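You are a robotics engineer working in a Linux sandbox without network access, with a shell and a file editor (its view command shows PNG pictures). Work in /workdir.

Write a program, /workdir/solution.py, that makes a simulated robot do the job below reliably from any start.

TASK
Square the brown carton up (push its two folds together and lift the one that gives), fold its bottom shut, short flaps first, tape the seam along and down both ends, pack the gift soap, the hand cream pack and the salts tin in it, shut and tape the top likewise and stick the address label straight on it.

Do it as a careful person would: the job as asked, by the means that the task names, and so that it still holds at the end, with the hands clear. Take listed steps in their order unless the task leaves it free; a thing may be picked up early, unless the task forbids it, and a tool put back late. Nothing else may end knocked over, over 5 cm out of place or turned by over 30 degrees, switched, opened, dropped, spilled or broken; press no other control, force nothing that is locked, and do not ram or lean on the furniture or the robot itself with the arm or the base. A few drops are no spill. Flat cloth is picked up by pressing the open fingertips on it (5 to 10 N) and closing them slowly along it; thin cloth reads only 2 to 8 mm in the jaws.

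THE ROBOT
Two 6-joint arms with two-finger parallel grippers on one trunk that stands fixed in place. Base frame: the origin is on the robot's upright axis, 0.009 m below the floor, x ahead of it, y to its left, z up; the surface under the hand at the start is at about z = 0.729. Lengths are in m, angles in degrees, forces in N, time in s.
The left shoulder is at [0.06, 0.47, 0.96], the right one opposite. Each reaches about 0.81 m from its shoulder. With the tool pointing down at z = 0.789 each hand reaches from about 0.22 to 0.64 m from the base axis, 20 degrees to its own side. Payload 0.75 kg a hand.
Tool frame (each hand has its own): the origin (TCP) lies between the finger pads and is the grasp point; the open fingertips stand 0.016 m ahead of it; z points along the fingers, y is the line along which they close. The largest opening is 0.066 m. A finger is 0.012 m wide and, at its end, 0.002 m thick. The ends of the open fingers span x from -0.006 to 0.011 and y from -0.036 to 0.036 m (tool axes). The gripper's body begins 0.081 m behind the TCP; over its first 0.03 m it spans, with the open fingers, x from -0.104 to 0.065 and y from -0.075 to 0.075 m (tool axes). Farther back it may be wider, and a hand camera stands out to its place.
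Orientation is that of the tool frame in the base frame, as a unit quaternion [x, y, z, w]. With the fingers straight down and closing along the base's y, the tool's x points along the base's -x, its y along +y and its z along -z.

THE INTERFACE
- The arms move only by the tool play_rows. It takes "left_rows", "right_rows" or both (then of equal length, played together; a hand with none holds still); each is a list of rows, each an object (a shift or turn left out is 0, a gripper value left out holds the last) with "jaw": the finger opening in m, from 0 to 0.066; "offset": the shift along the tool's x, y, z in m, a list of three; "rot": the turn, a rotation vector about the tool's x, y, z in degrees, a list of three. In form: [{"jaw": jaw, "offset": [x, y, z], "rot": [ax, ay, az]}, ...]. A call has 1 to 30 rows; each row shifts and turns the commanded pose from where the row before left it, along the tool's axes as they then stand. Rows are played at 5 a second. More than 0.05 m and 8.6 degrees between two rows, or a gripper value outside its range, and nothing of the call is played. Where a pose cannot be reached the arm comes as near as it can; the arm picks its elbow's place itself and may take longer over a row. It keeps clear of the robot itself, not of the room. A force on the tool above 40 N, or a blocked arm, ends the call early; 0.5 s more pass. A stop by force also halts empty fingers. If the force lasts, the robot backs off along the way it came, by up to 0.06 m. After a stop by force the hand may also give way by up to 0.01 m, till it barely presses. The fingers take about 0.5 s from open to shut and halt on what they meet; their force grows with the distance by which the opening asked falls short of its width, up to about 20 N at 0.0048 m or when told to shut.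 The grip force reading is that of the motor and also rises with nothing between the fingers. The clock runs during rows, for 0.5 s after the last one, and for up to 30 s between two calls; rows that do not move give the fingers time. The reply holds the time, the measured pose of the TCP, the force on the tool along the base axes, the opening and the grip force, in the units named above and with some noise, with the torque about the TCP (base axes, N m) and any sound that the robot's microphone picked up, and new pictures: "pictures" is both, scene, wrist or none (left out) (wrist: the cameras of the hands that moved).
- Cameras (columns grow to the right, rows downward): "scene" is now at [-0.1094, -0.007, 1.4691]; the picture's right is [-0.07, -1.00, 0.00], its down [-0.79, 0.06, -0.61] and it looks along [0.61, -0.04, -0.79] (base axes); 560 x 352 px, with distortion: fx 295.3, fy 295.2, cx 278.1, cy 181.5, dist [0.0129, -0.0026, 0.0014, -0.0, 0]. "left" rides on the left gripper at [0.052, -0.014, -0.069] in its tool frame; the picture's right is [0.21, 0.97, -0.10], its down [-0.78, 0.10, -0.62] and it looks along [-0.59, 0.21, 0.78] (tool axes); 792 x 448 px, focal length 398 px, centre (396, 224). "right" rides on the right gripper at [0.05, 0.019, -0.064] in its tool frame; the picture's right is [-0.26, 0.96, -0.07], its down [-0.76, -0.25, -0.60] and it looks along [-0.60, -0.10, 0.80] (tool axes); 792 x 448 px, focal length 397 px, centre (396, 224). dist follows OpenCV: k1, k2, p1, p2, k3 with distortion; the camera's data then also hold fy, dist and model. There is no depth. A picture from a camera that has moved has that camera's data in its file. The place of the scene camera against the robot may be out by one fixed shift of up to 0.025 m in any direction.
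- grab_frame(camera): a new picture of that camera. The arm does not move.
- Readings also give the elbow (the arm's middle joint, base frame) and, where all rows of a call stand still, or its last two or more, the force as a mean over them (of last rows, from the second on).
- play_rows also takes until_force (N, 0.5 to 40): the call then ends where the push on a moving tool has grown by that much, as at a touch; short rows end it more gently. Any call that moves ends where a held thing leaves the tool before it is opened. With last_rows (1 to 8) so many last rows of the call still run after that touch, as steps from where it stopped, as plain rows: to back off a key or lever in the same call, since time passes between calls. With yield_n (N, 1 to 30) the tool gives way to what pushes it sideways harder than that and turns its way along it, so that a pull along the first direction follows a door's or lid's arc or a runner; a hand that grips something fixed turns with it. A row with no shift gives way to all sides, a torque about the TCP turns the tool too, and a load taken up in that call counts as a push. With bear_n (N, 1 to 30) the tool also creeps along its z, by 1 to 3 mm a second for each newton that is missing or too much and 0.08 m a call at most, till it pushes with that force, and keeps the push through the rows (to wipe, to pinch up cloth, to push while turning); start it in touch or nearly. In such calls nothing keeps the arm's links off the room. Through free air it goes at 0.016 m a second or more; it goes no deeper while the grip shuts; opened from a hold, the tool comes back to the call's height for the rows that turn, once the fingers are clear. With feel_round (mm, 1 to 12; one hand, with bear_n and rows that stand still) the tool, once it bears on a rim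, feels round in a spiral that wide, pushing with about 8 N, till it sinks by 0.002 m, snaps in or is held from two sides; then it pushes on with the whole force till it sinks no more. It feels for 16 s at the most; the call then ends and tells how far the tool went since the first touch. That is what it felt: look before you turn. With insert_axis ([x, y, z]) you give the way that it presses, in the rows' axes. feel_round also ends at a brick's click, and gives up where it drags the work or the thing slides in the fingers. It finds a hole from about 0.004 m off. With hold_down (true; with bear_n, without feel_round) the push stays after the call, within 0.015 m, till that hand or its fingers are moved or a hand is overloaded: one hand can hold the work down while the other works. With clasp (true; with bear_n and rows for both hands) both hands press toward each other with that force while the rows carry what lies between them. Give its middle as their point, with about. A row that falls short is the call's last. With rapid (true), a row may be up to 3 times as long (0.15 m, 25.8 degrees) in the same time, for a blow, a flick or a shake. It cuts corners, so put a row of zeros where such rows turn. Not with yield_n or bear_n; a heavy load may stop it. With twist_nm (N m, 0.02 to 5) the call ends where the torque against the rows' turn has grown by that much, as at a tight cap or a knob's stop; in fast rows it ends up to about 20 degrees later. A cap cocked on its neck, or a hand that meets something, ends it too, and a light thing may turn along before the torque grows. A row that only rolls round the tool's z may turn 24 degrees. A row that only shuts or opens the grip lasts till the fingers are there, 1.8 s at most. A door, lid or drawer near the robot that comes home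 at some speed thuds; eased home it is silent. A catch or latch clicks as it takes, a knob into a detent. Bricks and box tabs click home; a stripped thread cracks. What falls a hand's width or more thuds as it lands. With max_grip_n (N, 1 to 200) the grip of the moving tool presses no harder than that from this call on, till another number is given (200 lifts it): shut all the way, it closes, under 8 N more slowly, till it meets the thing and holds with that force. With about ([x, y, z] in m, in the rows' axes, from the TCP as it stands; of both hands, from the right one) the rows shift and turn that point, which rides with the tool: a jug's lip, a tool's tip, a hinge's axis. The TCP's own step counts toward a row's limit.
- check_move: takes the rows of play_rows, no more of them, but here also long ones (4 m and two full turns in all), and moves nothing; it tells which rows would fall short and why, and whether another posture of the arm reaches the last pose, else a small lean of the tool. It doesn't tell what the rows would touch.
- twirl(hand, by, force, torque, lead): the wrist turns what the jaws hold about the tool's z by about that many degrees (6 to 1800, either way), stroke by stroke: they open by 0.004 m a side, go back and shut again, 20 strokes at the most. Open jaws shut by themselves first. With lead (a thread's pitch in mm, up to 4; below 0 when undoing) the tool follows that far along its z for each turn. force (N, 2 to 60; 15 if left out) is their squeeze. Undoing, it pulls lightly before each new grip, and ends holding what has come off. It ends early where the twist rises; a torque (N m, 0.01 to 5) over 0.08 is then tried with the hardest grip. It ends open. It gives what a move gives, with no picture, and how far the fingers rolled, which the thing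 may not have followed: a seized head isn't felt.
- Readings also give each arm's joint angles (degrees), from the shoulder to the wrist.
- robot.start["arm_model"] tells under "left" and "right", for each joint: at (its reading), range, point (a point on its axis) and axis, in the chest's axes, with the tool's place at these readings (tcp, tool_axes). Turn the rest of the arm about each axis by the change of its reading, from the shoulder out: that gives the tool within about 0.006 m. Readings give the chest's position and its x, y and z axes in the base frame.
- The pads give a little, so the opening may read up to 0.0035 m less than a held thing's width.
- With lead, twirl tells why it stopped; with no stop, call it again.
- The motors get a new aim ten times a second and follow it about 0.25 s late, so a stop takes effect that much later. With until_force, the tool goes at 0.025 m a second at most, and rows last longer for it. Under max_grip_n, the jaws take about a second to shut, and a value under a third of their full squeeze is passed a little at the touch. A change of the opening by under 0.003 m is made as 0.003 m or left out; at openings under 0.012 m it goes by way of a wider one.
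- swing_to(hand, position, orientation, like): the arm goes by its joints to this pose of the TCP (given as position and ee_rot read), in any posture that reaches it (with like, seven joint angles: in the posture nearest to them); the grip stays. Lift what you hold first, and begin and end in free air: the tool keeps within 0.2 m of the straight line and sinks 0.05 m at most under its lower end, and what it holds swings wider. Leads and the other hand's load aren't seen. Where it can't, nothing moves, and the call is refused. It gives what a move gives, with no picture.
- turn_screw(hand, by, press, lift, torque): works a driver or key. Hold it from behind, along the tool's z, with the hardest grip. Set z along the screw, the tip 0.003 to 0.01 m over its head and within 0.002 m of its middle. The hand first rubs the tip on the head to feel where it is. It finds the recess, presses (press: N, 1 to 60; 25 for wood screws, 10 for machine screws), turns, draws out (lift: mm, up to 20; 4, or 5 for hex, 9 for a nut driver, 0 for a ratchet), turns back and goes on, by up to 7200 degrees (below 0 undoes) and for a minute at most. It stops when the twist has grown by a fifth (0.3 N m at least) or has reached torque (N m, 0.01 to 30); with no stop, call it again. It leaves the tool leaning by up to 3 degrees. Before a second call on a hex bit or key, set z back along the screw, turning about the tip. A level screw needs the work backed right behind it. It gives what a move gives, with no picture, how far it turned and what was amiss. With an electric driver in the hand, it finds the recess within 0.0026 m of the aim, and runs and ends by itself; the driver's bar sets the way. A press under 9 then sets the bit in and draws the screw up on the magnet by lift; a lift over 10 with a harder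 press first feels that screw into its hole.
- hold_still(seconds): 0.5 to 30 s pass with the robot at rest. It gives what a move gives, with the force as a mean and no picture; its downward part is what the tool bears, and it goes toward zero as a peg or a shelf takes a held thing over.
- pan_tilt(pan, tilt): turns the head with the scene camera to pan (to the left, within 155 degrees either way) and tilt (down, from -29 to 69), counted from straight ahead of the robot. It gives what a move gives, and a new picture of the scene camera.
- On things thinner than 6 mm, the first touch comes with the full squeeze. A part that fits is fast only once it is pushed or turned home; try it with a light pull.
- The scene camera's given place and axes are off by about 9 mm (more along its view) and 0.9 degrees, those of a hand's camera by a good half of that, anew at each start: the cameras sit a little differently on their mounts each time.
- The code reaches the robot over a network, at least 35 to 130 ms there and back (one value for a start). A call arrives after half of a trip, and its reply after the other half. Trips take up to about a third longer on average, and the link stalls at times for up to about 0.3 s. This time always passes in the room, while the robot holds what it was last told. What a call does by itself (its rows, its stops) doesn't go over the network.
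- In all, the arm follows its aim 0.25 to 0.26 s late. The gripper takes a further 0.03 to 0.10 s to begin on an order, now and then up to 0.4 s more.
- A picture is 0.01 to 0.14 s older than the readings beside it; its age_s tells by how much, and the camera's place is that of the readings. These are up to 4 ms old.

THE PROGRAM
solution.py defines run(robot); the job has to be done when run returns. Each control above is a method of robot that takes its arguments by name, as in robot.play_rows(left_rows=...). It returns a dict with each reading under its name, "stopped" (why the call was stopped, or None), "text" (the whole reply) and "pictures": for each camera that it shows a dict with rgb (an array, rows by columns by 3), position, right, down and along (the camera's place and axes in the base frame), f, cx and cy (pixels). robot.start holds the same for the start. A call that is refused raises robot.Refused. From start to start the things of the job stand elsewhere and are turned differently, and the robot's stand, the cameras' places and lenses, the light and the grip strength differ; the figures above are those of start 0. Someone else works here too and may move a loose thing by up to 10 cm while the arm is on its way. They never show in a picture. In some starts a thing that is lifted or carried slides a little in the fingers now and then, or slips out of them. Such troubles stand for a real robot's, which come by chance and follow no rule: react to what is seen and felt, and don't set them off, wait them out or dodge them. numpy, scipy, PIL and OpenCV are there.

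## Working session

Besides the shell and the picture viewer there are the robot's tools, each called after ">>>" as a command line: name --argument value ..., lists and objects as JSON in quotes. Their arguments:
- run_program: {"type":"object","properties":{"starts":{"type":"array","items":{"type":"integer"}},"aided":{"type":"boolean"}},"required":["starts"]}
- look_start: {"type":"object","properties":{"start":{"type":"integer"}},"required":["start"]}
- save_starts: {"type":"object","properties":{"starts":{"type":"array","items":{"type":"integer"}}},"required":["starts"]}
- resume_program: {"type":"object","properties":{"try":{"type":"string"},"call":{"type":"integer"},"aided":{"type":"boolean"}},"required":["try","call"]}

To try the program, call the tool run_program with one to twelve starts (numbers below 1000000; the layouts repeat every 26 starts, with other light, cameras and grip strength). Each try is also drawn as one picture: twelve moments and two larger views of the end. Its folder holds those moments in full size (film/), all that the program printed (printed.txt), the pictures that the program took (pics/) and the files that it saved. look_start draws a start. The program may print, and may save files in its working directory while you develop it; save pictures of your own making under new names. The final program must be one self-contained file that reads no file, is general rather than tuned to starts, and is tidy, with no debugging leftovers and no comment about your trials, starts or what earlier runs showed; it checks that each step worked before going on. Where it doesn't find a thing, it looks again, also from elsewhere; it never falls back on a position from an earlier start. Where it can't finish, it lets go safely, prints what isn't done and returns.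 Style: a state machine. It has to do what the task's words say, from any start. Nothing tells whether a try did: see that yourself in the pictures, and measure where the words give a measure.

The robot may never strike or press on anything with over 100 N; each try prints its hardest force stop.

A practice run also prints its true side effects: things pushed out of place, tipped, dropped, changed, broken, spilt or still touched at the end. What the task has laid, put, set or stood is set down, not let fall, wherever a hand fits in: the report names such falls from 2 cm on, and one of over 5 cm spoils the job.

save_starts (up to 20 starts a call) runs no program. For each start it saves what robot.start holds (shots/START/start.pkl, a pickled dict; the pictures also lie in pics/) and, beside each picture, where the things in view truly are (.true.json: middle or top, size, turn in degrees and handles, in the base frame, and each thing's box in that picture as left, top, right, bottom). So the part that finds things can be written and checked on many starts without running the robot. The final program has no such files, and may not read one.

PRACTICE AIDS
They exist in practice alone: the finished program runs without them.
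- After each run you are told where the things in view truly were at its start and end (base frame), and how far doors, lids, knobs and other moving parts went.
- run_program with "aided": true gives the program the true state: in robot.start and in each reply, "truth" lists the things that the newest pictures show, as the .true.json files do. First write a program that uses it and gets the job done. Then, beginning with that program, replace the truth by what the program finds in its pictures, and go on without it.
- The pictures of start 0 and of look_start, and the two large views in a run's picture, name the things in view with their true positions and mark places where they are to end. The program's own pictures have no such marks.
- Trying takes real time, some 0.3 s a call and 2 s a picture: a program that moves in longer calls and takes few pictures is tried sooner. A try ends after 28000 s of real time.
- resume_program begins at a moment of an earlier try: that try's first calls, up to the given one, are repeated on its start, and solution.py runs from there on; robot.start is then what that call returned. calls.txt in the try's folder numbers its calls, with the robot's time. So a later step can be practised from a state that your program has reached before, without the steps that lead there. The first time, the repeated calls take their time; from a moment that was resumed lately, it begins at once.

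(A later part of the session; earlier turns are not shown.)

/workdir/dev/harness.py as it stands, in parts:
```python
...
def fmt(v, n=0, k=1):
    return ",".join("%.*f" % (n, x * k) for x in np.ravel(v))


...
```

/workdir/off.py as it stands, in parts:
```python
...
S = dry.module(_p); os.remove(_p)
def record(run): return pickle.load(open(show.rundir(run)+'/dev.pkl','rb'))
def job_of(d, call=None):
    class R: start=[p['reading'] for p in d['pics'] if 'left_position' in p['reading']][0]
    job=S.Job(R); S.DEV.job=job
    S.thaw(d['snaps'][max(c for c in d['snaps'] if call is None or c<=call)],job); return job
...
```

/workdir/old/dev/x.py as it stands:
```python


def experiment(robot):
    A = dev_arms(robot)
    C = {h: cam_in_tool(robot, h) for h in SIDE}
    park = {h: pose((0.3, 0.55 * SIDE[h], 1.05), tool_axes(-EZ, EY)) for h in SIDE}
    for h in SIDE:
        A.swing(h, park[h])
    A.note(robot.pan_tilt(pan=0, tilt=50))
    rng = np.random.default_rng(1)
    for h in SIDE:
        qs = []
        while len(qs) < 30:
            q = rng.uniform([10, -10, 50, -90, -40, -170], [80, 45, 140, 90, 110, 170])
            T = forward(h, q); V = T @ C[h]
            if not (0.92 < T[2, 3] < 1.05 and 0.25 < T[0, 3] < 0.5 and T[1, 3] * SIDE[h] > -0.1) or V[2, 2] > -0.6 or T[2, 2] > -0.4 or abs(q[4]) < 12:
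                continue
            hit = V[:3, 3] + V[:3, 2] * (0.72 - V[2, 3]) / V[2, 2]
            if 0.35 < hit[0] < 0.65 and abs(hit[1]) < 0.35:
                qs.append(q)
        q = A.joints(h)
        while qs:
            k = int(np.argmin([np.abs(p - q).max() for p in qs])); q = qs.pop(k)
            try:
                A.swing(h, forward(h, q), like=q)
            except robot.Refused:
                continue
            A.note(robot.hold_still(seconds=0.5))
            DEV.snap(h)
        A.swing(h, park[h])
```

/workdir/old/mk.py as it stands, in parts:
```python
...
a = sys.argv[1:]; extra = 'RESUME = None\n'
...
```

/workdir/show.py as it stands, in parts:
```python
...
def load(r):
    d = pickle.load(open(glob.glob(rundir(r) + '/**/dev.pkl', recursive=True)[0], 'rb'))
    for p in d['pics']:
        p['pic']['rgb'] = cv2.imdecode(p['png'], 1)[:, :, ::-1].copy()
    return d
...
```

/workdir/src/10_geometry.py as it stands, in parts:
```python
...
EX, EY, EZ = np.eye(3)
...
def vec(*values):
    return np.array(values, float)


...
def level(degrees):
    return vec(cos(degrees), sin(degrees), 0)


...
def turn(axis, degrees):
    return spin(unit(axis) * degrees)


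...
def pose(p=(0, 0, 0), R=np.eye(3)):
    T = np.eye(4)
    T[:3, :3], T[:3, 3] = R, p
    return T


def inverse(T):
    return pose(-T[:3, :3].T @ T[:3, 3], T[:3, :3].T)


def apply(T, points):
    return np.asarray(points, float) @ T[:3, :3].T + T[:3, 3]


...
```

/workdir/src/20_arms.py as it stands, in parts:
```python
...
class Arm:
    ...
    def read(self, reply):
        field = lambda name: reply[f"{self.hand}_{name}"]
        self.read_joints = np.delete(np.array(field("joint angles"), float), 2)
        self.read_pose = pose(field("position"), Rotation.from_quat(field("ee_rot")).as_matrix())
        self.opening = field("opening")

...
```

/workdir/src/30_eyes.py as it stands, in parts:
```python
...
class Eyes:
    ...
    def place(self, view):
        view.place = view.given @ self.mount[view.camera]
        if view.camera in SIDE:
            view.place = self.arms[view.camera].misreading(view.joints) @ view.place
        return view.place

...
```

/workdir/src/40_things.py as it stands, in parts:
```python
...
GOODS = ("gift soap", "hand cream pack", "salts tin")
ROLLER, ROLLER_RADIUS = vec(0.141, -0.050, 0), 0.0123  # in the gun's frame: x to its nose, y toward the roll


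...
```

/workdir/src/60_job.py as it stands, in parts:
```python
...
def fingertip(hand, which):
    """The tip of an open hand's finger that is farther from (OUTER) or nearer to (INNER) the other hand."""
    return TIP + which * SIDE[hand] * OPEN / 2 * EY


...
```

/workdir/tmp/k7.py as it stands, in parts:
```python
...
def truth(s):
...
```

```bash
cd /workdir && cat mk.py dev/harness.py dev/aid.py dev/x.py lg
```

```text
#!/usr/bin/env python3
"""mk.py [-r RUN[:start] CALL|STATE] [-f FIRST] [-s STOP,..] [--final] [--dry] extra...: builds solution.py from src/*.py (+ dev/harness.py + dev/extra.py)"""
import sys, pickle, base64, zlib, py_compile, show, glob, argparse, re
ap = argparse.ArgumentParser(); ap.add_argument('-r', nargs=2); ap.add_argument('-f'); ap.add_argument('-s', default=''); ap.add_argument('-o', default='/workdir/solution.py')
ap.add_argument('--final', action='store_true'); ap.add_argument('--dry', action='store_true'); ap.add_argument('extra', nargs='*'); a = ap.parse_args()
s = ''.join(open(f).read() for f in sorted(glob.glob('/workdir/src/*.py')))
if a.final:
    s = ''.join(l for l in s.splitlines(True) if not l.rstrip().endswith('#D'))
else:
    s += open('/workdir/dev/harness.py').read() + 'STOP = %r\nFIRST = %r\nRESUME = None\n' % (a.s.split(','), a.f)
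    if a.r:
        d = pickle.load(open(show.rundir(a.r[0]) + '/dev.pkl', 'rb'))
        if a.r[1].isdigit(): call = int(a.r[1])
        else:
            name, _, nth = a.r[1].partition('#')
            call = int(re.findall(r'\[(\d+)\] == %s ' % name, open(show.rundir(a.r[0]) + '/log.txt').read())[int(nth or 0)])
        truth = dict(d['truth0']); reading = {}
        if d['pics'] and d['pics'][0]['call'] <= call: truth.update(d['pics'][0]['truth']); reading.update(d['pics'][0]['reading'])
        for r in d['rec']:
            if r['call'] <= call: truth.update({t['name']: t for t in r['reply'].get('truth') or []}); reading.update(r['reply'])
        if 'left_position' not in reading: reading = dict([r['reply'] for r in d['rec'] if 'left_position' in r['reply']][0])
        reading.pop('truth', 0)
        blob = dict(truth=truth, job=d['snaps'][call], call=call, reading=reading)
        s += 'RESUME = pickle.loads(zlib.decompress(base64.b64decode(%r)))\n' % base64.b64encode(zlib.compress(pickle.dumps(blob)))
        print('resume', show.rundir(a.r[0])[9:], call)
    s += ''.join(open('/workdir/dev/' + f + '.py').read() for f in a.extra)
open(a.o, 'w').write(s); py_compile.compile(a.o, doraise=True)
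if a.dry:
    import dry; dry.main(*([a.r[0], call] if a.r else []))


# ================================================================ development harness (not in the final program)
import sys, pickle, os, traceback, time, base64, zlib, copy


def freeze(o):
    if isinstance(o, View): return None
    if isinstance(o, Arms): return ("@Arms", {h: freeze(a) for h, a in o.items()}, o.heard)
    if type(o).__module__ == Job.__module__ and hasattr(o, "__dict__"):
        return ("@obj", type(o).__name__, {k: freeze(v) for k, v in vars(o).items() if not (k in ("arms", "eyes") and not isinstance(o, Job))})
    if isinstance(o, dict): return {k: freeze(v) for k, v in o.items()}
    if isinstance(o, list): return [freeze(v) for v in o]
    return copy.deepcopy(o)


def thaw(o, job):
    if isinstance(o, tuple) and len(o) and isinstance(o[0], str) and o[0] == "@Arms":
        for h, a in o[1].items(): vars(job.arms[h]).update(a[2])
        job.arms.heard = o[2]
        return job.arms
    if isinstance(o, tuple) and len(o) and isinstance(o[0], str) and o[0] == "@obj":
        x = job if o[1] == "Job" else job.eyes if o[1] == "Eyes" else object.__new__(globals()[o[1]])
        vars(x).update({k: thaw(v, job) for k, v in o[2].items()})
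        return x
    if isinstance(o, dict): return {k: thaw(v, job) for k, v in o.items()}
    if isinstance(o, list): return [thaw(v, job) for v in o]
    return o


def fmt(v, n=0, k=1):
    return ",".join("%.*f" % (n, x * k) for x in np.ravel(v))


class Dev:
    def __init__(self):
        self.rec, self.lines, self.pics, self.calls, self.truth, self.fresh, self.keep, self.job, self.snaps = [], [], [], 0, {}, {}, {}, None, {}
        self.now = {}

    def wrap(self, robot):
        dev = self

        class W:
            Refused = robot.Refused
            start = robot.start

            def __getattr__(self, name):
                def call(**kw):
                    dev.calls += 1
                    try:
                        r = getattr(robot, name)(**kw)
                    except robot.Refused as e:
                        dev.log("REFUSED", name, e)
                        raise
                    dev.seen(r)
                    dev.rec.append(dict(call=dev.calls, what=(name, {k: len(v) if k.endswith("_rows") else v for k, v in kw.items()}), state=dev.job and dev.job.state,
                                        reply={k: v for k, v in r.items() if k not in ("pictures", "text") or k == "text" and r.get("stopped")}))
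                    if dev.job:
                        for h, a in dev.job.arms.items():
                            if h + "_position" in r: a.read(r)
                        dev.mark()
                    if r.get("heard") and str(r["heard"]).strip("[]'") != "rip": dev.log("heard", r["heard"])
                    if r.get("stopped"): dev.log("STOPPED", r["stopped"])
                    return r
                return call
        self.robot = W()
        self.seen(robot.start)
        return self.robot

    def mark(self):
        self.snaps[self.calls] = freeze(self.job)

    def seen(self, r):
        self.now = {**self.now, **r}
        if r.get("truth"):
            self.fresh = {t["name"]: t for t in r["truth"]}
            self.truth.update(self.fresh)
        for cam, p in (r.get("pictures") or {}).items():
            self.pics.append(dict(call=self.calls, cam=cam, tag=self.job.state if self.job else "", truth=dict(self.truth), fresh=list(self.fresh),
                                  reading={k: v for k, v in self.now.items() if k not in ("pictures", "truth", "text", "arm_model")},
                                  png=cv2.imencode(".png", p["rgb"][:, :, ::-1])[1], pic={k: v for k, v in p.items() if k != "rgb"}))

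    def log(self, *a):
        with np.printoptions(precision=4, suppress=True, linewidth=200):
            self.lines.append("[%d] " % self.calls + " ".join(("%.4f" % x if isinstance(x, float) else str(x)) for x in a))

    def snap(self, cam="scene", tag=""):
        v = self.job.eyes.look(cam)
        self.pics[-1]["tag"] += ":" + tag
        return v

    def state(self, tag, hands=("left", "right")):
        for h in hands:
            a = self.job.arms[h]; M = a.pose
            self.log(tag, h[0], "p", fmt(M[:3, 3], 0, 1e3), "e", fmt((M - a.aim)[:3, 3], 1, 1e3), "r", fmt(rotvec(M[:3, :3] @ a.aim[:3, :3].T)),
                     "F", fmt(self.now[h + "_contact_force"]), "j%.1f" % (a.opening * 1000))

    def save(self):
        pickle.dump(dict(rec=self.rec, pics=self.pics, snaps=self.snaps, keep=self.keep, truth0=RESUME["truth"] if RESUME else {}), open("dev.pkl", "wb"))
        open("log.txt", "w").write("\n".join(self.lines) + "\n")


DEV = Dev()


class Halt(BaseException):
    pass


def enter(job):
    DEV.mark()
    DEV.log("==", job.state, "t=%.0f" % DEV.now.get("time_s", 0))
    if job.state in STOP and DEV.rec: raise Halt()


def run(robot):
    if RESUME:
        DEV.calls = RESUME["call"]; DEV.truth = dict(RESUME["truth"])
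    robot = DEV.wrap(robot)
    try:
        if RESUME: robot.start = DEV.now = {**RESUME["reading"], **robot.start}
        job = DEV.job = Job(robot)
        if RESUME:
            thaw(RESUME["job"], job)
            job.state = FIRST or job.state
        if hasattr(job, "work"):
            job.work()
        else:
            while job.state:
                enter(job)
                job.state = getattr(job, job.state)()
    except Halt:
        pass
    except Exception:
        DEV.log("TROUBLE", " ".join("%s:%d" % (f.name, f.lineno) for f in traceback.extract_tb(sys.exc_info()[2])[1:]), repr(sys.exc_info()[1]))
        print("ERR")
    DEV.save()


# ---------------- truth in place of perception
def tr(name):
    return DEV.truth.get(name) or DEV.truth.get("brown carton " + name)


def true_carton(like, truth=None, fresh=None):
    truth = truth or DEV.truth; fresh = {k: truth[k] for k in (fresh or DEV.fresh)}
    if sum("wall" in k for k in fresh) == 0: fresh = truth
    g = lambda n: fresh.get("brown carton " + n)
    a = np.mean([180 - g(n)["now"] if n == "back wall" else g(n)["now"] for n in ("left wall", "right wall", "back wall") if g(n)])
    M = Carton(np.eye(4), a); c = M.corners(); P, Q = [], []
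    for side, (n, corner) in enumerate((("left", 1), ("back", 2), ("right", 3), ("front", None))):
        w = g(n + " wall") or (fresh.get("brown carton") if n == "front" else None)
        if w:
            P.append((c[side] + c[(side + 1) % 4]) / 2 - CARD / 2 * M.hinge(side)[:3, 0]); Q.append(w["centre"])
            if corner:
                for e in (-0.1, 0.1):
                    P.append(c[corner] + e * EZ); Q.append(np.array(w["pivot"]) - e * np.array(w["axis"]))
    P, Q = np.array(P), np.array(Q); R = Rotation.align_vectors(Q - Q.mean(0), P - P.mean(0))[0].as_matrix()
    M.place = pose(Q.mean(0) - R @ P.mean(0), R)
    options = [Carton(M.place @ pose(R=F), b) for F, b in ((np.eye(3), a), (turn(EZ, 180), a), (turn(EX, 180), 180 - a), (turn(EY, 180), 180 - a))]
    C = max(options, key=lambda C: np.trace(C.place[:3, :3].T @ like.place[:3, :3])) if like else options[0]
    for side, n in enumerate(("left", "back", "right", "front")):
        for end, e in enumerate(("bottom", "top")):
            f = truth.get("brown carton %s %s flap" % (n, e))
            if f:
                k = min(itertools.product(range(2), range(4)), key=lambda k: np.linalg.norm((C.hinge(k[1], k[0]) - M.hinge(side, end))[:3, 3]))
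                C.flaps[k] = f["now"]
    return C


def describe(C):
    z = C.place[:3, 2]; tilt = math.degrees(math.acos(min(1, np.abs(C.place[2, :3]).max())))
    return "at %s yaw %.0f tilt %.0f a=%.1f FLNR %s" % (fmt(C.middle, 0, 1e3), heading(C.place[:, 0]), tilt, C.angle, fmt(C.flaps[UPPER]))


def st(tag):
    DEV.snap("scene", tag)
    DEV.log(tag, describe(true_carton(DEV.job.carton)))


DEV.st = st


class Aid:
    def survey(self, views, scene):
        self.table = tr("tape board")["foot_top_z"][0]
        h = DEV.keep["points"][:, 2] - self.table
        self.bias = (np.median(h[(h > 0.009) & (h < 0.021)]) - 0.0125) * EZ
        self.table += self.bias[2]
        DEV.snap("scene")
        self.carton = true_carton(None)

    def see_carton(self, *hands):
        for h in hands: self.eyes.look(h)
        self.eyes.look("scene")
        self.carton = true_carton(self.carton)
        self.carton.place = shifted(self.carton.place, self.bias)
        DEV.log("seen", describe(self.carton))
        return self.carton

    def see_gaps(self):
        def dist(p, t):
            q = turn(EZ, -t["yaw"]) @ (p - t["centre"]); return np.linalg.norm(np.maximum(np.abs(q[:2]) - np.array(t["size"][:2]) / 2, 0))
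        c = self.carton.corners()
        return dist(c[0], tr("order tray")), dist(c[2], tr("tape board"))


for _k, _v in vars(Aid).items():
    if not _k.startswith("_") and not hasattr(Job, _k): setattr(Job, _k, _v)
def x(self):
    arms = self.arms; floor = {"left": -0.0005, "right": 0.0002}
    def geom():
        C = true_carton(self.carton); c = C.corners(); return vec(*c[0, :2], self.table), vec(*c[2, :2], self.table), C.place[:3, 0]
    for k, (hl, hr) in enumerate(((1.5, 11), (1.5, 9), (3.2, 9))):
        DEV.snap(); L, R, u = geom()
        left = lambda out, up: placed(L + out * u + (up + floor["left"]) * EZ, facing("left", -u, 16), fingertip("left", OUTER))
        right = lambda out, up: placed(R - out * u + (up + floor["right"]) * EZ, facing("right", u, 14), fingertip("right", OUTER))
        if k == 0: arms.glide({"left": left(0.006, 0.08), "right": right(0.006, 0.1)}); arms.move({"left": left(0.006, 0.02), "right": right(0.006, 0.02)}, speed=0.06)
        arms.move({"left": left(0.006, hl / 1e3), "right": right(0.006, hr / 1e3)}, least=4, push={h: NO_PUSH for h in SIDE}); arms.settle("left", "right", tolerance=0.001)
        H = lambda: fmt([apply(arms[h].pose, fingertip(h, OUTER))[2] - self.table - floor[h] for h in SIDE], 1, 1e3)
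        h0 = H()
        arms.move({"left": left(0.0, hl / 1e3), "right": right(0.0, hr / 1e3)}, speed=0.01); h1 = H()
        arms.press({"left": -6 * u, "right": 6 * u}, rows=6)
        DEV.log("heights", hl, hr, h0, h1, H())
        arms.move({"right": right(0, hr / 1e3 + 0.014)}, speed=0.015)
        out = [H()]
        for F in (8, 11, 14, 17, 20, 22):
            arms.press({"left": -F * u, "right": F * u}, rows=3)
            a = tr("left wall")["now"]; out.append("%d:%.1f/%.1f" % (F, a, (arms["left"].pose - arms["right"].pose)[:3, 3] @ u * 1e3))
            if a > 4: break
        DEV.log(*out); DEV.state(""); DEV.snap("left"); DEV.snap("right")
        if a > 4: break
        arms.move({"right": right(0, hr / 1e3)}, speed=0.015)
        arms.press({h: NO_PUSH for h in SIDE})
        arms.move({"left": left(0.008, 0.012), "right": right(0.006, 0.018)}, least=4); DEV.st("rest")
Job.x = x
#!/bin/bash
cd /workdir; cat $(python3 -c "import show; print(show.rundir('${1:-l}'))")/log.txt | cut -c1-${2:-240}
```

```bash
cd /workdir && cat dev/x_stroke.py dev/x_flip.py dev/nocal.py dry.py trk.py show.py off.py; ./trk.py 51 gun; ./lg 51
```

```text
def experiment(robot):
    global GRASP
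    A = dev_arms(robot)
    c, u, t, GRASP = RESUME["mark"]
    at = lambda s, h, th: gun_pose(c + s * t + h * EZ - 0.005 * u, t, th) @ GRASP
    B = np.array([t, u, EZ])
    def go(s, h, th, ft, fz, speed=0.02):
        T = at(s, h, th); n = max(4, int(np.linalg.norm((T - A.aim["right"])[:3, 3]) / speed * 5))
        A.play({"right": [between(A.aim["right"] @ inverse(GRASP) @ pose(ROLLER), T @ inverse(GRASP) @ pose(ROLLER), (k + 1) / n) @ pose(-ROLLER) @ GRASP for k in range(n)]}, push={"right": np.r_[(3.5 + fz) * EZ + ft * t, np.cross(apply(T @ inverse(GRASP), ROLLER) - T[:3, 3], fz * EZ + ft * t)]})
        G = true_gun(A)
        DEV.log("%.0f,%.0f,%d f%d,%d" % (s * 1e3, h * 1e3, th, ft, fz), "true", None if G is None else np.round(B @ (apply(G, ROLLER) - c) * 1000), "read", np.round(B @ (apply(A.measured("right") @ inverse(GRASP), ROLLER) - c) * 1000), "j%.1f" % (A.opening("right") * 1e3), "box", np.round(B @ (carton()[:3, 3] - c) * 1000)[:2])
    go(-0.124, -0.045, 8, 0, 0)
    for f in (2, 4, 6, 8):
        go(-0.124, -0.045, 8, f, 0)
    for h in (-0.035, -0.025, -0.015, -0.005):
        go(-0.124, h, 8, 7, 1)
    go(-0.121, 0.006, 8, 5, 1); go(-0.113, 0.0123, 8, 4, -2); go(-0.105, 0.0123, 8, 3, -7); st("top")
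    go(-0.03, 0.0123, 5, 1, -7, 0.04)
    A.move({"left": shifted(A.aim["left"], 0.04 * EZ)}, speed=0.05, push={"left": 0 * EZ})
    A.move({"left": [shifted(A.aim["left"], 0.075 * u - 0.04 * t)]}, speed=0.08)
    A.move({"left": shifted(A.aim["left"], -0.04 * EZ)}, speed=0.04, push={"left": -14 * EZ}); st("aside")
    go(0.07, 0.0123, 57, 1, -7, 0.05); go(0.105, 0.0123, 57, 0, -7); go(0.12, 0.008, 57, -4, -5); go(0.124, -0.008, 57, -4, -2); st("edge")
    for f in (6, 8):
        go(0.124, -0.008, 57, -f, -1)
    for h in (-0.02, -0.03, -0.04, -0.05, -0.06):
        go(0.124, h, 57, -7, -1)
    st("down")
    for th in (47, 40, 33, 26):
        go(0.124, -0.06, th, -6, -1, 0.04)
    go(0.15, -0.06, 30, 0, 0)
    A.move({"right": [at(0.15, -0.02, 40), shifted(at(0.14, 0.03, 40), -0.14 * u)]}, speed=0.06); st("b")


def experiment(robot):
    global GRASP
    A = dev_arms(robot)
    c, u, t, GRASP = RESUME["mark"]
    A.move({"left": shifted(A.aim["left"], 0.06 * EZ + 0.05 * u)}, speed=0.06, push={"left": 0 * EZ})
    A.move({"right": gun_pose(vec(0.45, -0.2, 0.95), t, 15) @ GRASP}, speed=0.1)
    T = pose([0.431, -0.274, 0.764], turn(EZ, 9)) @ pose((-0.036, -0.018, -0.006), tool_axes(lean(EX, 38), -EY))
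    A.glide("right", shifted(T, 0.15 * EZ))
    A.move({"right": shifted(T, 0.04 * EZ)}, speed=0.06)
    A.move({"right": T}, speed=0.03, push={"right": 0 * EZ}); A.grip("right", 0.066, 2)
    A.move({"right": shifted(T, 0.15 * EZ)}, speed=0.06); st("back"); gun()
    K = carton(); c = K[:3, 3] - 0.015 * EZ
    def hold(h, gap, z, dip, roll):
        n = SIDE[h] * u
        R = turn(np.cross(-n, -EZ), dip) @ turn(u, roll) @ tool_axes(-n, SIDE[h] * t)
        return tip(c + z * EZ + n * (0.079 + gap + 0.007 * math.sin(math.radians(dip))), R)
    DEV.marks = {DEV.calls: (c, u, t)}
    both = lambda gap, z, dl, dr, roll, d=0: {"left": shifted(hold("left", gap, z, dl, roll), d * EX), "right": shifted(hold("right", gap, z, dr, 180), d * EX)}
    A.glide("left", both(0.04, 0.1, 30, 30, 0)["left"])
    A.glide("right", both(0.04, 0.1, 30, 30, 0)["right"], like=vec(50, 0, 140, 0, -30, 0))
    A.move(both(0.02, 0, 25, 30, 0), speed=0.08, jaws={"left": 0.066, "right": 0.0}); st("beside")
    A.move(both(-0.002, 0, 25, 30, 0), speed=0.03)
    A.play({h: [A.aim[h]] * 6 for h in SIDE}, push={h: -SIDE[h] * 11 * u for h in SIDE}); st("clasp"); DEV.state("")
    A.move(both(-0.002, 0.075, 0, 30, 0, 0.03), speed=0.05); st("lift"); DEV.state("")
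    for r in (-45, -90, -135, -180):
        A.move(both(-0.002, 0.075, 0, 30, r, 0.03), spin=30); st("roll%d" % r)
    DEV.state("")
    A.move(both(-0.002, 0.0, 40, 40, -180, 0.03), speed=0.05); st("low")
    A.move(both(-0.002, -0.047, 45, 45, -180, 0.03), speed=0.03); st("down"); DEV.state("")
    A.play({h: [A.aim[h]] * 5 for h in SIDE}, push={h: 0 * u for h in SIDE})
    A.move(both(0.02, -0.03, 45, 45, -180, 0.03), speed=0.03); st("free")
def _cal(self):
    self.table = 0.727; self.bias = 0 * EZ
    import json, glob
    for f in glob.glob('/workdir/shots/19/pics/*.true.json'):
        d = json.load(open(f)); DEV.truth.update({t['name']: t for t in (d if isinstance(d, list) else d.get('things', d))})
    self.carton = true_carton(None); return "make_room"
Job.calibrate = _cal; DEV.st = lambda t: 0; Job.see_gaps = lambda s: (0.05, 0.01)
def _see(self, *h):
    if self.state == "stand_up": self.carton = Carton(pose((0.42, -0.03, 0.805), self.carton.place[:3, :3]), 90)
    return self.carton
Job.see_carton = _see
"""dry run of solution.py against a kinematic mock"""
import sys, pickle, numpy as np, show, importlib.util, os
def module(path='/workdir/solution.py'):
    spec = importlib.util.spec_from_file_location('S', path); S = importlib.util.module_from_spec(spec); spec.loader.exec_module(S); return S
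def main(run=None, call=None, start=19):
    S = module()
    st = pickle.load(open('/workdir/shots/%d/start.pkl' % start, 'rb')); pics = dict(st['pictures']); truth = {}
    if run:
        d = show.load(run); truth = S.RESUME['truth']; st = {**st, **S.RESUME['reading']}
        for p in d['pics']:
            if p['call'] <= call + 1: pics[p['cam']] = p['pic']
    class R:
        class Refused(Exception): pass
        start = {**st, 'truth': list(truth.values())}
        now = dict(start)
        def reply(s, **k):
            for h, a in S.DEV.job.arms.items():
                q = a.aim_joints - a.zero; T = S.forward(h, q)
                s.now.update({h + '_position': T[:3, 3].tolist(), h + '_ee_rot': S.Rotation.from_matrix(T[:3, :3]).as_quat().tolist(), h + '_joint angles': np.insert(q, 2, 0).tolist(), h + '_opening': a.jaw})
            return {**s.now, 'stopped': None, 'pictures': {}, **k}
        def swing_to(s, **k): return s.reply()
        def play_rows(s, **k):
            for h in S.SIDE:
                for r in k.get(h + '_rows', []):
                    o, w = r.get('offset', [0, 0, 0]), r.get('rot', [0, 0, 0])
                    if np.linalg.norm(o) > 0.05 or np.linalg.norm(w) > 8.6: raise s.Refused('row too long %s %s' % (o, w))
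            return s.reply()
        def grab_frame(s, camera): return s.reply(pictures={camera: pics[camera]})
        def pan_tilt(s, **k): return s.grab_frame('scene')
        def hold_still(s, **k): return s.reply()
    os.chdir('/workdir/tmp'); S.DRY = True; S.run(R())
    bad = [l for l in S.DEV.lines if 'JUMP' in l or 'REFUSED' in l or 'TROUBLE' in l]
    print('dry:', S.DEV.calls, 'calls', ' '.join(l.split()[2] for l in S.DEV.lines if '] ==' in l)[:300], *[l[:200] for l in bad[:3]], sep='\n' if bad else ' ')
#!/usr/bin/env python3
"""trk.py RUN name [mm]: when a thing moved"""
import sys,pickle,show,numpy as np
d=pickle.load(open(show.rundir(sys.argv[1])+'/dev.pkl','rb')); last={}; tol=float(sys.argv[3]) if len(sys.argv)>3 else 3
for r in d['rec']:
    for t in r['reply'].get('truth') or []:
        if any(t['name'].endswith(n) for n in sys.argv[2].split(',')):
            p=np.array(t['centre']); n=t['name']
            if n in last and np.linalg.norm(p-last[n][0])>tol/1e3: print('c%d-%d'%(last[n][1],r['call']),r['state'],n.split()[-1],np.round((p-last[n][0])*1e3),t.get('yaw'),t.get('tilt'),end='; '); last[n][0]=p
            last.setdefault(n,[p,0])[1]=r['call']
print()
#!/usr/bin/env python3
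"""show.py RUN [indices...] [-c cols] [-s scale] [--crop x0,y0,x1,y1]: mosaic of a run's pictures in tmp/a.png"""
import sys, pickle, glob, argparse, cv2, numpy as np
def rundir(r):
    n, _, st = str(r).partition(':')
    if n == 'l': n = max(int(d.split('/')[-1].split('_')[0]) for d in glob.glob('/workdir/runs/*_start*'))
    return sorted(glob.glob('/workdir/runs/%03d_start%s' % (int(n), st or '*')))[0]
def load(r):
    d = pickle.load(open(glob.glob(rundir(r) + '/**/dev.pkl', recursive=True)[0], 'rb'))
    for p in d['pics']:
        p['pic']['rgb'] = cv2.imdecode(p['png'], 1)[:, :, ::-1].copy()
    return d
def mosaic(ims, cols):
    h = max(i.shape[0] for i in ims); w = max(i.shape[1] for i in ims)
    cols = min(cols, len(ims)); rows = -(-len(ims) // cols)
    out = np.zeros((rows * h, cols * w, 3), np.uint8)
    for k, i in enumerate(ims):
        out[k // cols * h:k // cols * h + i.shape[0], k % cols * w:k % cols * w + i.shape[1]] = i
    return out
if __name__ == '__main__':
    ap = argparse.ArgumentParser(); ap.add_argument('run'); ap.add_argument('idx', nargs='*', type=int)
    ap.add_argument('-c', type=int, default=2); ap.add_argument('-s', type=float, default=1); ap.add_argument('--crop', default='150,105,414,254'); ap.add_argument('--cam'); ap.add_argument('-l', action='store_true'); ap.add_argument('-t')
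    a = ap.parse_args(); d = load(a.run); ims = []
    for k, p in enumerate(d['pics']):
        if a.l: print(k, p['call'], p['cam'], p['tag'], end='; ')
        if (a.idx and k not in a.idx) or (not a.idx and p['call'] == 0) or (a.cam and p['cam'] not in a.cam) or (a.t and a.t not in p['tag']): continue
        im = p['pic']['rgb'][:, :, ::-1]
        if p['cam'] == 'scene':
            x0, y0, x1, y1 = map(int, a.crop.split(',')); f = 792 / (x1 - x0) * a.s
            im = cv2.resize(im[y0:y1, x0:x1], None, fx=f, fy=f, interpolation=cv2.INTER_CUBIC)
        else:
            if p['pic']['down'][2] > 0: im = im[::-1, ::-1]
            im = cv2.resize(im, None, fx=a.s, fy=a.s, interpolation=cv2.INTER_AREA if a.s < 1 else cv2.INTER_CUBIC)
        im = im.copy(); t = '%d c%d %s %s' % (k, p['call'], p['cam'][0], p['tag'])
        cv2.putText(im, t, (3, 14), 0, 0.5, (0, 0, 0), 3); cv2.putText(im, t, (3, 14), 0, 0.5, (0, 255, 255), 1); ims.append(im)
    if ims: cv2.imwrite('/workdir/tmp/a.png', mosaic(ims, a.c))
"""offline helpers: the program's module, and views of a recorded run placed by that run's calibration"""
import sys; sys.path.insert(0,'/workdir')
import show, pickle, subprocess, numpy as np, cv2, dry, os
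np.set_printoptions(precision=4, suppress=True, linewidth=180)
_p='/workdir/tmp/_off%d.py'%os.getpid()
subprocess.run(['/workdir/mk.py','-o',_p]+(['aid'] if os.path.exists('/workdir/dev/aid.py') else []),check=True)
S = dry.module(_p); os.remove(_p)
def record(run): return pickle.load(open(show.rundir(run)+'/dev.pkl','rb'))
def job_of(d, call=None):
    class R: start=[p['reading'] for p in d['pics'] if 'left_position' in p['reading']][0]
    job=S.Job(R); S.DEV.job=job
    S.thaw(d['snaps'][max(c for c in d['snaps'] if call is None or c<=call)],job); return job
def view_of(job,p):
    pic=dict(p['pic'],rgb=cv2.imdecode(p['png'],1)[:,:,::-1]); c=p['cam']
    v=S.View(c,pic,np.delete(np.array(p['reading'][c+'_joint angles'],float),2) if c!='scene' else None); job.eyes.place(v); return v
c78-79 x gun [-2. -9.  2.] 2.0 3; c80-81 x gun [ 0. -3. -2.] 2.0 0; 
[75] == x t=93
[82] settle l p 444,134,742 e -0.8,1.3,-0.4 r 0,0,0 F -0,1,5 j66.0
[82] settle r p 487,-193,750 e -0.1,-1.8,-0.9 r -0,-0,-0 F -4,-1,4 j65.6
[84] heights 1.5000 11 1.2,10.2 1.6,9.3 1.4,9.5
[87] 1.6,15.9 8:2.0/313.3 11:5.0/313.0
[87]  l p 444,123,743 e -1.5,-3.7,0.6 r -0,-0,-0 F -6,14,6 j66.0
[87]  r p 483,-188,758 e -3.1,-2.5,-7.5 r -0,1,-1 F 11,-4,-9 j66.0
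```

View /workdir/start0/pics/000_scene.png

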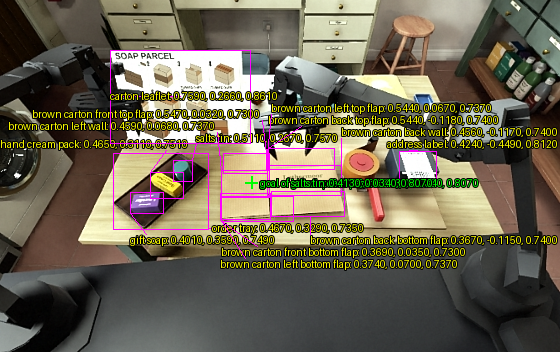

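```bash
cd /workdir && cat > tmp/g1.py <<'E'
from off import *
d=record('51'); 
for r in d['rec']:
    j=job_of(d,r['call']); a=j.arms['right']
    t={t['name']:t for t in r['reply'].get('truth') or []}
    g=t.get('tape gun') or t.get('red tape gun')
    if not g: g=[v for k,v in t.items() if 'gun' in k]; g=g[0] if g else None
    if g:
        G=S.pose(g['centre'],S.turn(S.EZ,g['yaw']))
        print(r['call'],r['what'][0],S.apply(S.inverse(G),S.apply(a.pose,S.fingertip('right',S.OUTER))), g['centre'],g['yaw'])
print(g); print([ (k,v) for k,v in t.items() if 'board' in k or 'label' in k])
E
PYTHONPATH=. python3 tmp/g1.py; ./show.py 51 -l
```

```text
0 75 scene ; 1 76 scene x:; 2 88 left x:; 3 89 right x:; Traceback (most recent call last):
  File "/workdir/tmp/g1.py", line 1, in <module>
    from off import *
  File "/workdir/off.py", line 3, in <module>
    import show, pickle, subprocess, numpy as np, cv2, dry, os
  File "/workdir/show.py", line 3, in <module>
    import sys, pickle, glob, argparse, cv2, numpy as np
ModuleNotFoundError: No module named 'cv2'
```

View /workdir/tmp/a.png

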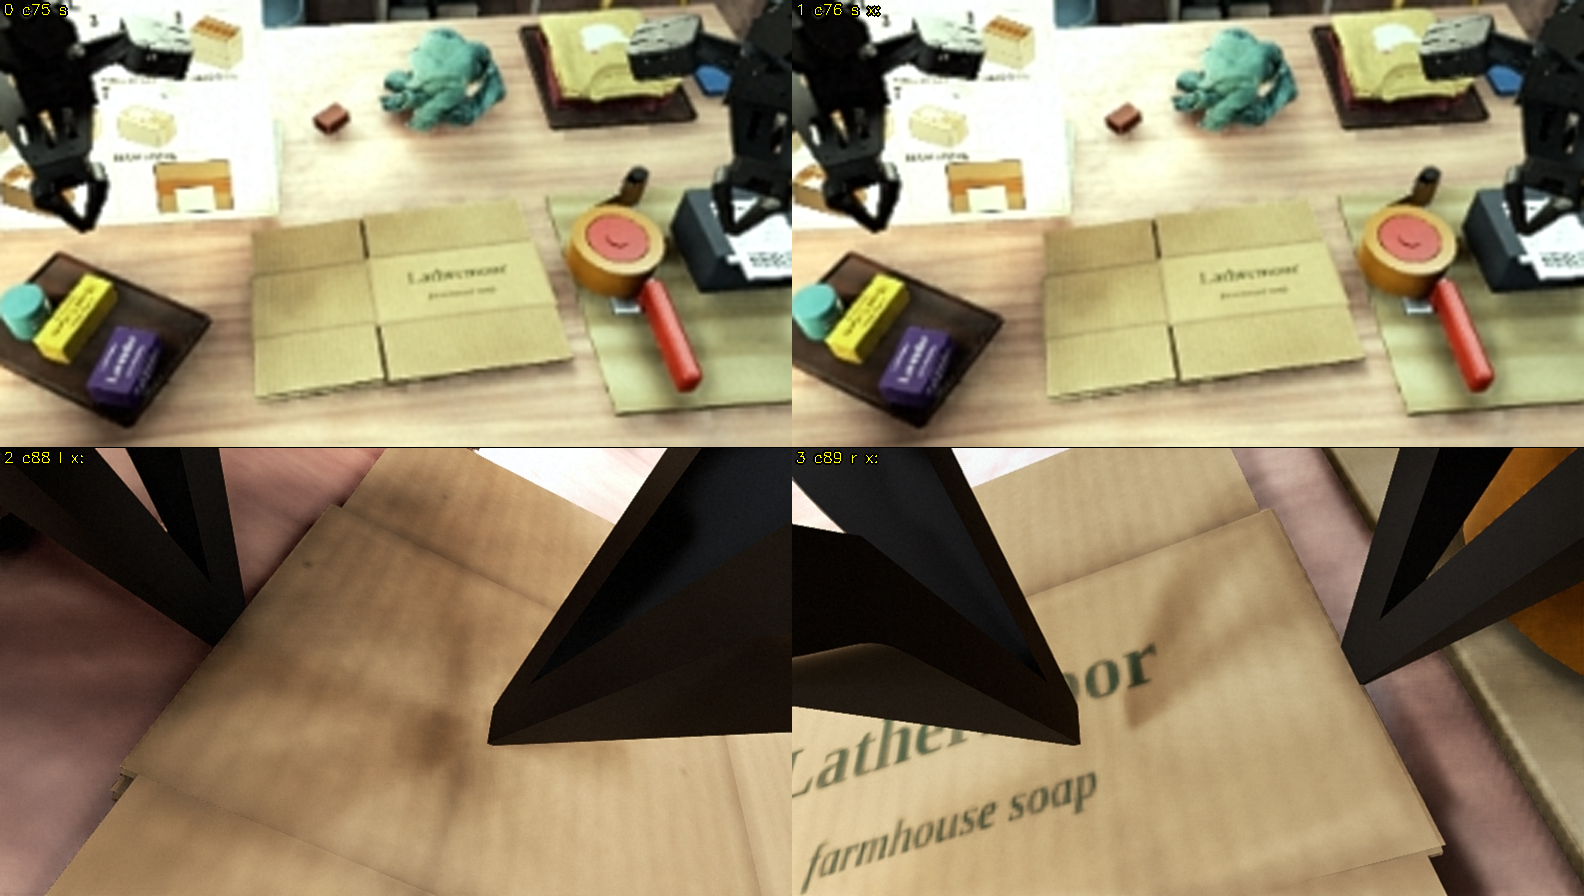

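```bash
cd /workdir && cat > py <<'E'
#!/bin/bash
cd /workdir; PYTHONPATH=/workdir:$PYTHONPATH exec python3 "$@"
E
chmod +x py; ./py tmp/g1.py
```

```text
76 grab_frame [-0.1031  0.0033  0.2703] [0.465, -0.308, 0.749] 5.0
77 play_rows [0.0327 0.0858 0.0701] [0.465, -0.308, 0.749] 5.0
78 play_rows [ 0.0319  0.0912 -0.0067] [0.465, -0.31, 0.749] 4.0
79 play_rows [ 0.03    0.1009 -0.0203] [0.463, -0.317, 0.751] 2.0
80 play_rows [ 0.0333  0.0987 -0.0185] [0.463, -0.319, 0.749] 2.0
81 play_rows [ 0.0308  0.0989 -0.0219] [0.463, -0.32, 0.749] 2.0
82 play_rows [ 0.0307  0.0988 -0.0221] [0.463, -0.321, 0.749] 2.0
83 play_rows [ 0.0294  0.1005 -0.023 ] [0.463, -0.321, 0.749] 2.0
89 grab_frame [ 0.0264  0.1041 -0.0148] [0.463, -0.321, 0.749] 2.0
{'name': 'red tape gun', 'centre': [0.463, -0.321, 0.749], 'size': [0.307, 0.125, 0.058], 'yaw': 2.0, 'tilt': 0, 'foot_top_z': [0.72, 0.778], 'handles': [[0.37, -0.341, 0.749]]}
[('address label', {'name': 'address label', 'centre': [0.484, -0.452, 0.796], 'size': [0.076, 0.114, 0.0], 'yaw': -85.0, 'tilt': 0, 'foot_top_z': [0.795, 0.796]}), ('tape board', {'name': 'tape board', 'centre': [0.473, -0.383, 0.716], 'size': [0.27, 0.33, 0.008], 'yaw': -85.0, 'tilt': 0, 'foot_top_z': [0.712, 0.72]})]
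```

```bash
cd /workdir && cat tmp/k7.py | head -20; python3 - <<'E'
import json,glob
for f in sorted(glob.glob('/workdir/shots/3/pics/*scene*.true.json')):
    d=json.load(open(f)); 
    for t in (d if isinstance(d,list) else d.get('things',d)):
        if 'flap' not in t['name']: print(t)
E
```

```text
import sys; sys.path.insert(0,'/workdir')
from off import *
import json,glob
globals().update({k:v for k,v in vars(S).items() if k[0]!='_'})
def truth(s):
    T={}
    for f in glob.glob('/workdir/shots/%d/**/*.true.json'%s,recursive=True):
        j=json.load(open(f)); T.update({t['name']:t for t in (j if isinstance(j,list) else j.get('things') or list(j.values())[0])})
    if 'brown carton' not in T and 'brown carton inside' in T:
        i=T['brown carton inside']; T['brown carton']=dict(yaw=i['yaw'],centre=i['top']+0.044*level(i['yaw']+90)-0.077*EZ)
    if 'tape board' not in T:
        g=T.get('red tape gun'); l=T.get('address label')
        if g: T['tape board']=dict(yaw=g['yaw']-90,size=[.27,.33],centre=g['centre']+turn(EZ,g['yaw'])@vec(.002,-.075,0))
        elif l: T['tape board']=dict(yaw=l['yaw'],size=[.27,.33],centre=l['centre']+turn(EZ,l['yaw']+90)@vec(-.005,.07,0))
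    return T
def dist(p,t):
    q=turn(EZ,-t['yaw'])@(p-t['centre']); return np.linalg.norm(np.maximum(np.abs(q[:2])-np.array(t['size'][:2])/2,0))
if __name__=='__main__':
  for s in range(26):
    T=truth(s); c=T.get('brown carton')
{'name': 'brown carton', 'centre': [0.4, 0.085, 0.726], 'size': [0.22, 0.101, 0.004], 'yaw': -79.0, 'tilt': 0, 'foot_top_z': [0.724, 0.728]}
{'name': 'gift soap', 'centre': [0.499, 0.449, 0.744], 'size': [0.086, 0.053, 0.03], 'yaw': -167.0, 'tilt': 0, 'foot_top_z': [0.729, 0.759], 'box': [156, 130, 177, 156]}
{'name': 'brown carton inside', 'top': [0.357, 0.077, 0.803], 'size': [0.208, 0.138], 'yaw': -79.0}
{'name': 'hand cream pack', 'centre': [0.502, 0.371, 0.746], 'size': [0.097, 0.035, 0.033], 'yaw': -11.0, 'tilt': 0, 'foot_top_z': [0.729, 0.762], 'box': [177, 130, 201, 158]}
{'name': 'salts tin', 'centre': [0.494, 0.311, 0.751], 'size': [0.056, 0.056, 0.044], 'yaw': 159.0, 'tilt': 0, 'foot_top_z': [0.729, 0.773], 'box': [196, 135, 215, 156]}
{'name': 'address label', 'centre': [0.438, -0.412, 0.808], 'size': [0.076, 0.114, 0.0], 'yaw': -84.0, 'tilt': 0, 'foot_top_z': [0.807, 0.808], 'box': [426, 154, 465, 186]}
{'name': 'brown carton back wall', 'centre': [0.429, -0.062, 0.735], 'moves': 'turns', 'axis': [-0.98, -0.19, 0.0], 'pivot': [0.449, -0.17, 0.733], 'now': 178.0, 'shut_open': [90.0, 0.0], 'box': [281, 160, 357, 191]}
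{'name': 'brown carton left wall', 'centre': [0.394, 0.12, 0.733], 'moves': 'turns', 'axis': [-0.98, -0.19, 0.0], 'pivot': [0.408, 0.046, 0.734], 'now': 2.0, 'shut_open': [90.0, 0.0], 'box': [235, 165, 284, 194]}
{'name': 'order tray', 'centre': [0.502, 0.373, 0.73], 'size': [0.158, 0.267, 0.011], 'yaw': 172.0, 'tilt': 0, 'foot_top_z': [0.724, 0.736], 'box': [143, 123, 234, 173]}
{'name': 'red tape gun', 'centre': [0.416, -0.268, 0.761], 'size': [0.307, 0.125, 0.058], 'yaw': 6.0, 'tilt': 0, 'foot_top_z': [0.732, 0.79], 'handles': [[0.325, -0.295, 0.761]], 'box': [363, 136, 412, 229]}
```

```bash
cd /workdir && python3 - <<'E'
import re
p='src/40_things.py'; s=open(p).read()
s=s.replace('''ROLLER, ROLLER_RADIUS = vec(0.141, -0.050, 0), 0.0123  # in the gun's frame: x to its nose, y toward the roll
''','''# In the tape gun's frame, x points to its nose and y toward the roll.
ROLLER, ROLLER_RADIUS = vec(0.141, -0.050, 0), 0.0123
ROLL, ROLL_RADIUS = vec(0.036, 0.009, 0), 0.053


class Block:
    """A thing that stands level, as the box round it."""

    def __init__(self, middle, yaw, size):
        self.place, self.size = pose(middle, turn(EZ, yaw)), np.array(size, float)

    @property
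    def middle(self):
        return self.place[:3, 3]

    def gap(self, points):
        """How far the nearest of the points is from it, seen from above; below zero within it."""
        beyond = np.abs(apply(inverse(self.place), np.atleast_2d(points)))[:, :2] - self.size[:2] / 2
        return (np.linalg.norm(np.maximum(beyond, 0), axis=1) + np.minimum(beyond.max(1), 0)).min()
''')
open(p,'w').write(s)
E
cat > tmp/k8.py <<'E'
from tmp.k7 import *
B=lambda t: Block(t['centre'],t['yaw'],list(t['size'][:2])+[0])
for s in range(26):
    T=truth(s); c=T['brown carton']; u=level(c['yaw']+180); t=np.cross(u,EZ)
    L=c['centre']+0.11*u; R=L-0.37*u
    bd=T['tape board']; G=pose(bd['centre'],turn(EZ,bd['yaw']+90))@pose((-.002,.075,0)); roll=apply(G,ROLL)
    board=B(bd); tray=B(T['order tray']); goods=[B(T[g]) for g in GOODS if g in T]
    edge=np.linspace(-.125,.125,11)[:,None]*t
    def room(d):
        return [tray.gap(L+d)-0.02, min(g.gap(L+d+0.02*u) for g in goods)-0.028, np.linalg.norm((R+d-0.015*u-roll)[:2])-ROLL_RADIUS-0.026, tray.gap(L+d+edge)+.005, board.gap(R+d+edge)+.005, board.gap(R+d)-0.008]
    S_=[vec(x,y,0) for x in np.arange(-.08,.081,.01) for y in np.arange(-.06,.061,.005) if 0.34<((L+R)/2)[0]+x<0.5]
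    d=max(S_,key=lambda d:min(*room(d),0.006)-0.08*np.linalg.norm(d))
    print(s,fmt((L+R)[:2]/2,0,1e3),'|',fmt(room(0*d),0,1e3),'->',fmt(d[:2],0,1e3),'|',fmt(room(d),0,1e3))
E
./py tmp/k8.py
```

```text
0 457,-42 | 51,59,-20,51,13,11 -> -10,25 | 38,40,7,27,37,35
1 412,-37 | 56,89,18,81,16,19 -> -0,-0 | 56,89,18,81,16,19
2 414,4 | 5,17,118,10,92,119 -> -0,-5 | 10,22,114,15,87,114
3 414,11 | 44,89,-9,26,28,26 -> -0,15 | 31,79,6,11,43,41
4 417,69 | 21,31,86,46,32,36 -> -0,-0 | 21,31,86,46,32,36
5 388,-26 | 87,91,61,84,7,4 -> -0,5 | 82,87,63,79,12,9
6 428,-8 | 26,29,-3,22,22,13 -> -10,5 | 30,27,8,18,28,19
7 469,-32 | 35,19,13,31,26,13 -> -0,-0 | 35,19,13,31,26,13
8 384,-7 | 94,89,76,98,28,26 -> -0,-0 | 94,89,76,98,28,26
9 439,31 | 34,63,39,49,33,44 -> -0,-0 | 34,63,39,49,33,44
10 448,-50 | 17,51,74,31,7,-5 -> 10,10 | 12,41,71,22,19,7
11 366,51 | 25,52,133,23,37,82 -> -0,-0 | 25,52,133,23,37,82
12 435,-34 | 10,4,29,32,37,48 -> -0,-5 | 15,9,24,37,32,43
13 393,-82 | 56,99,42,61,24,12 -> -0,-0 | 56,99,42,61,24,12
14 487,53 | 79,106,50,81,32,28 -> -0,-0 | 79,106,50,81,32,28
15 478,-8 | 37,47,22,39,9,-2 -> -0,10 | 28,37,27,29,19,8
16 358,22 | 54,79,40,56,43,42 -> -0,-0 | 54,79,40,56,43,42
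17 371,38 | 8,28,124,33,24,56 -> -0,-0 | 8,28,124,33,24,56
18 469,-26 | 36,52,15,58,27,16 -> -0,-0 | 36,52,15,58,27,16
19 354,-6 | 115,102,35,92,25,25 -> -0,-0 | 115,102,35,92,25,25
20 432,-5 | 27,28,18,28,40,51 -> -0,-0 | 27,28,18,28,40,51
21 445,10 | 28,51,-2,33,18,31 -> -0,10 | 18,41,8,23,28,41
22 465,-30 | 27,65,-11,52,32,24 -> -0,20 | 9,49,9,33,52,44
23 392,-64 | 53,55,-6,69,8,-1 -> -10,10 | 44,44,8,61,16,7
24 483,-49 | 43,47,21,67,30,33 -> -0,-0 | 43,47,21,67,30,33
25 416,-11 | 20,43,33,30,34,33 -> -0,-0 | 20,43,33,30,34,33
```

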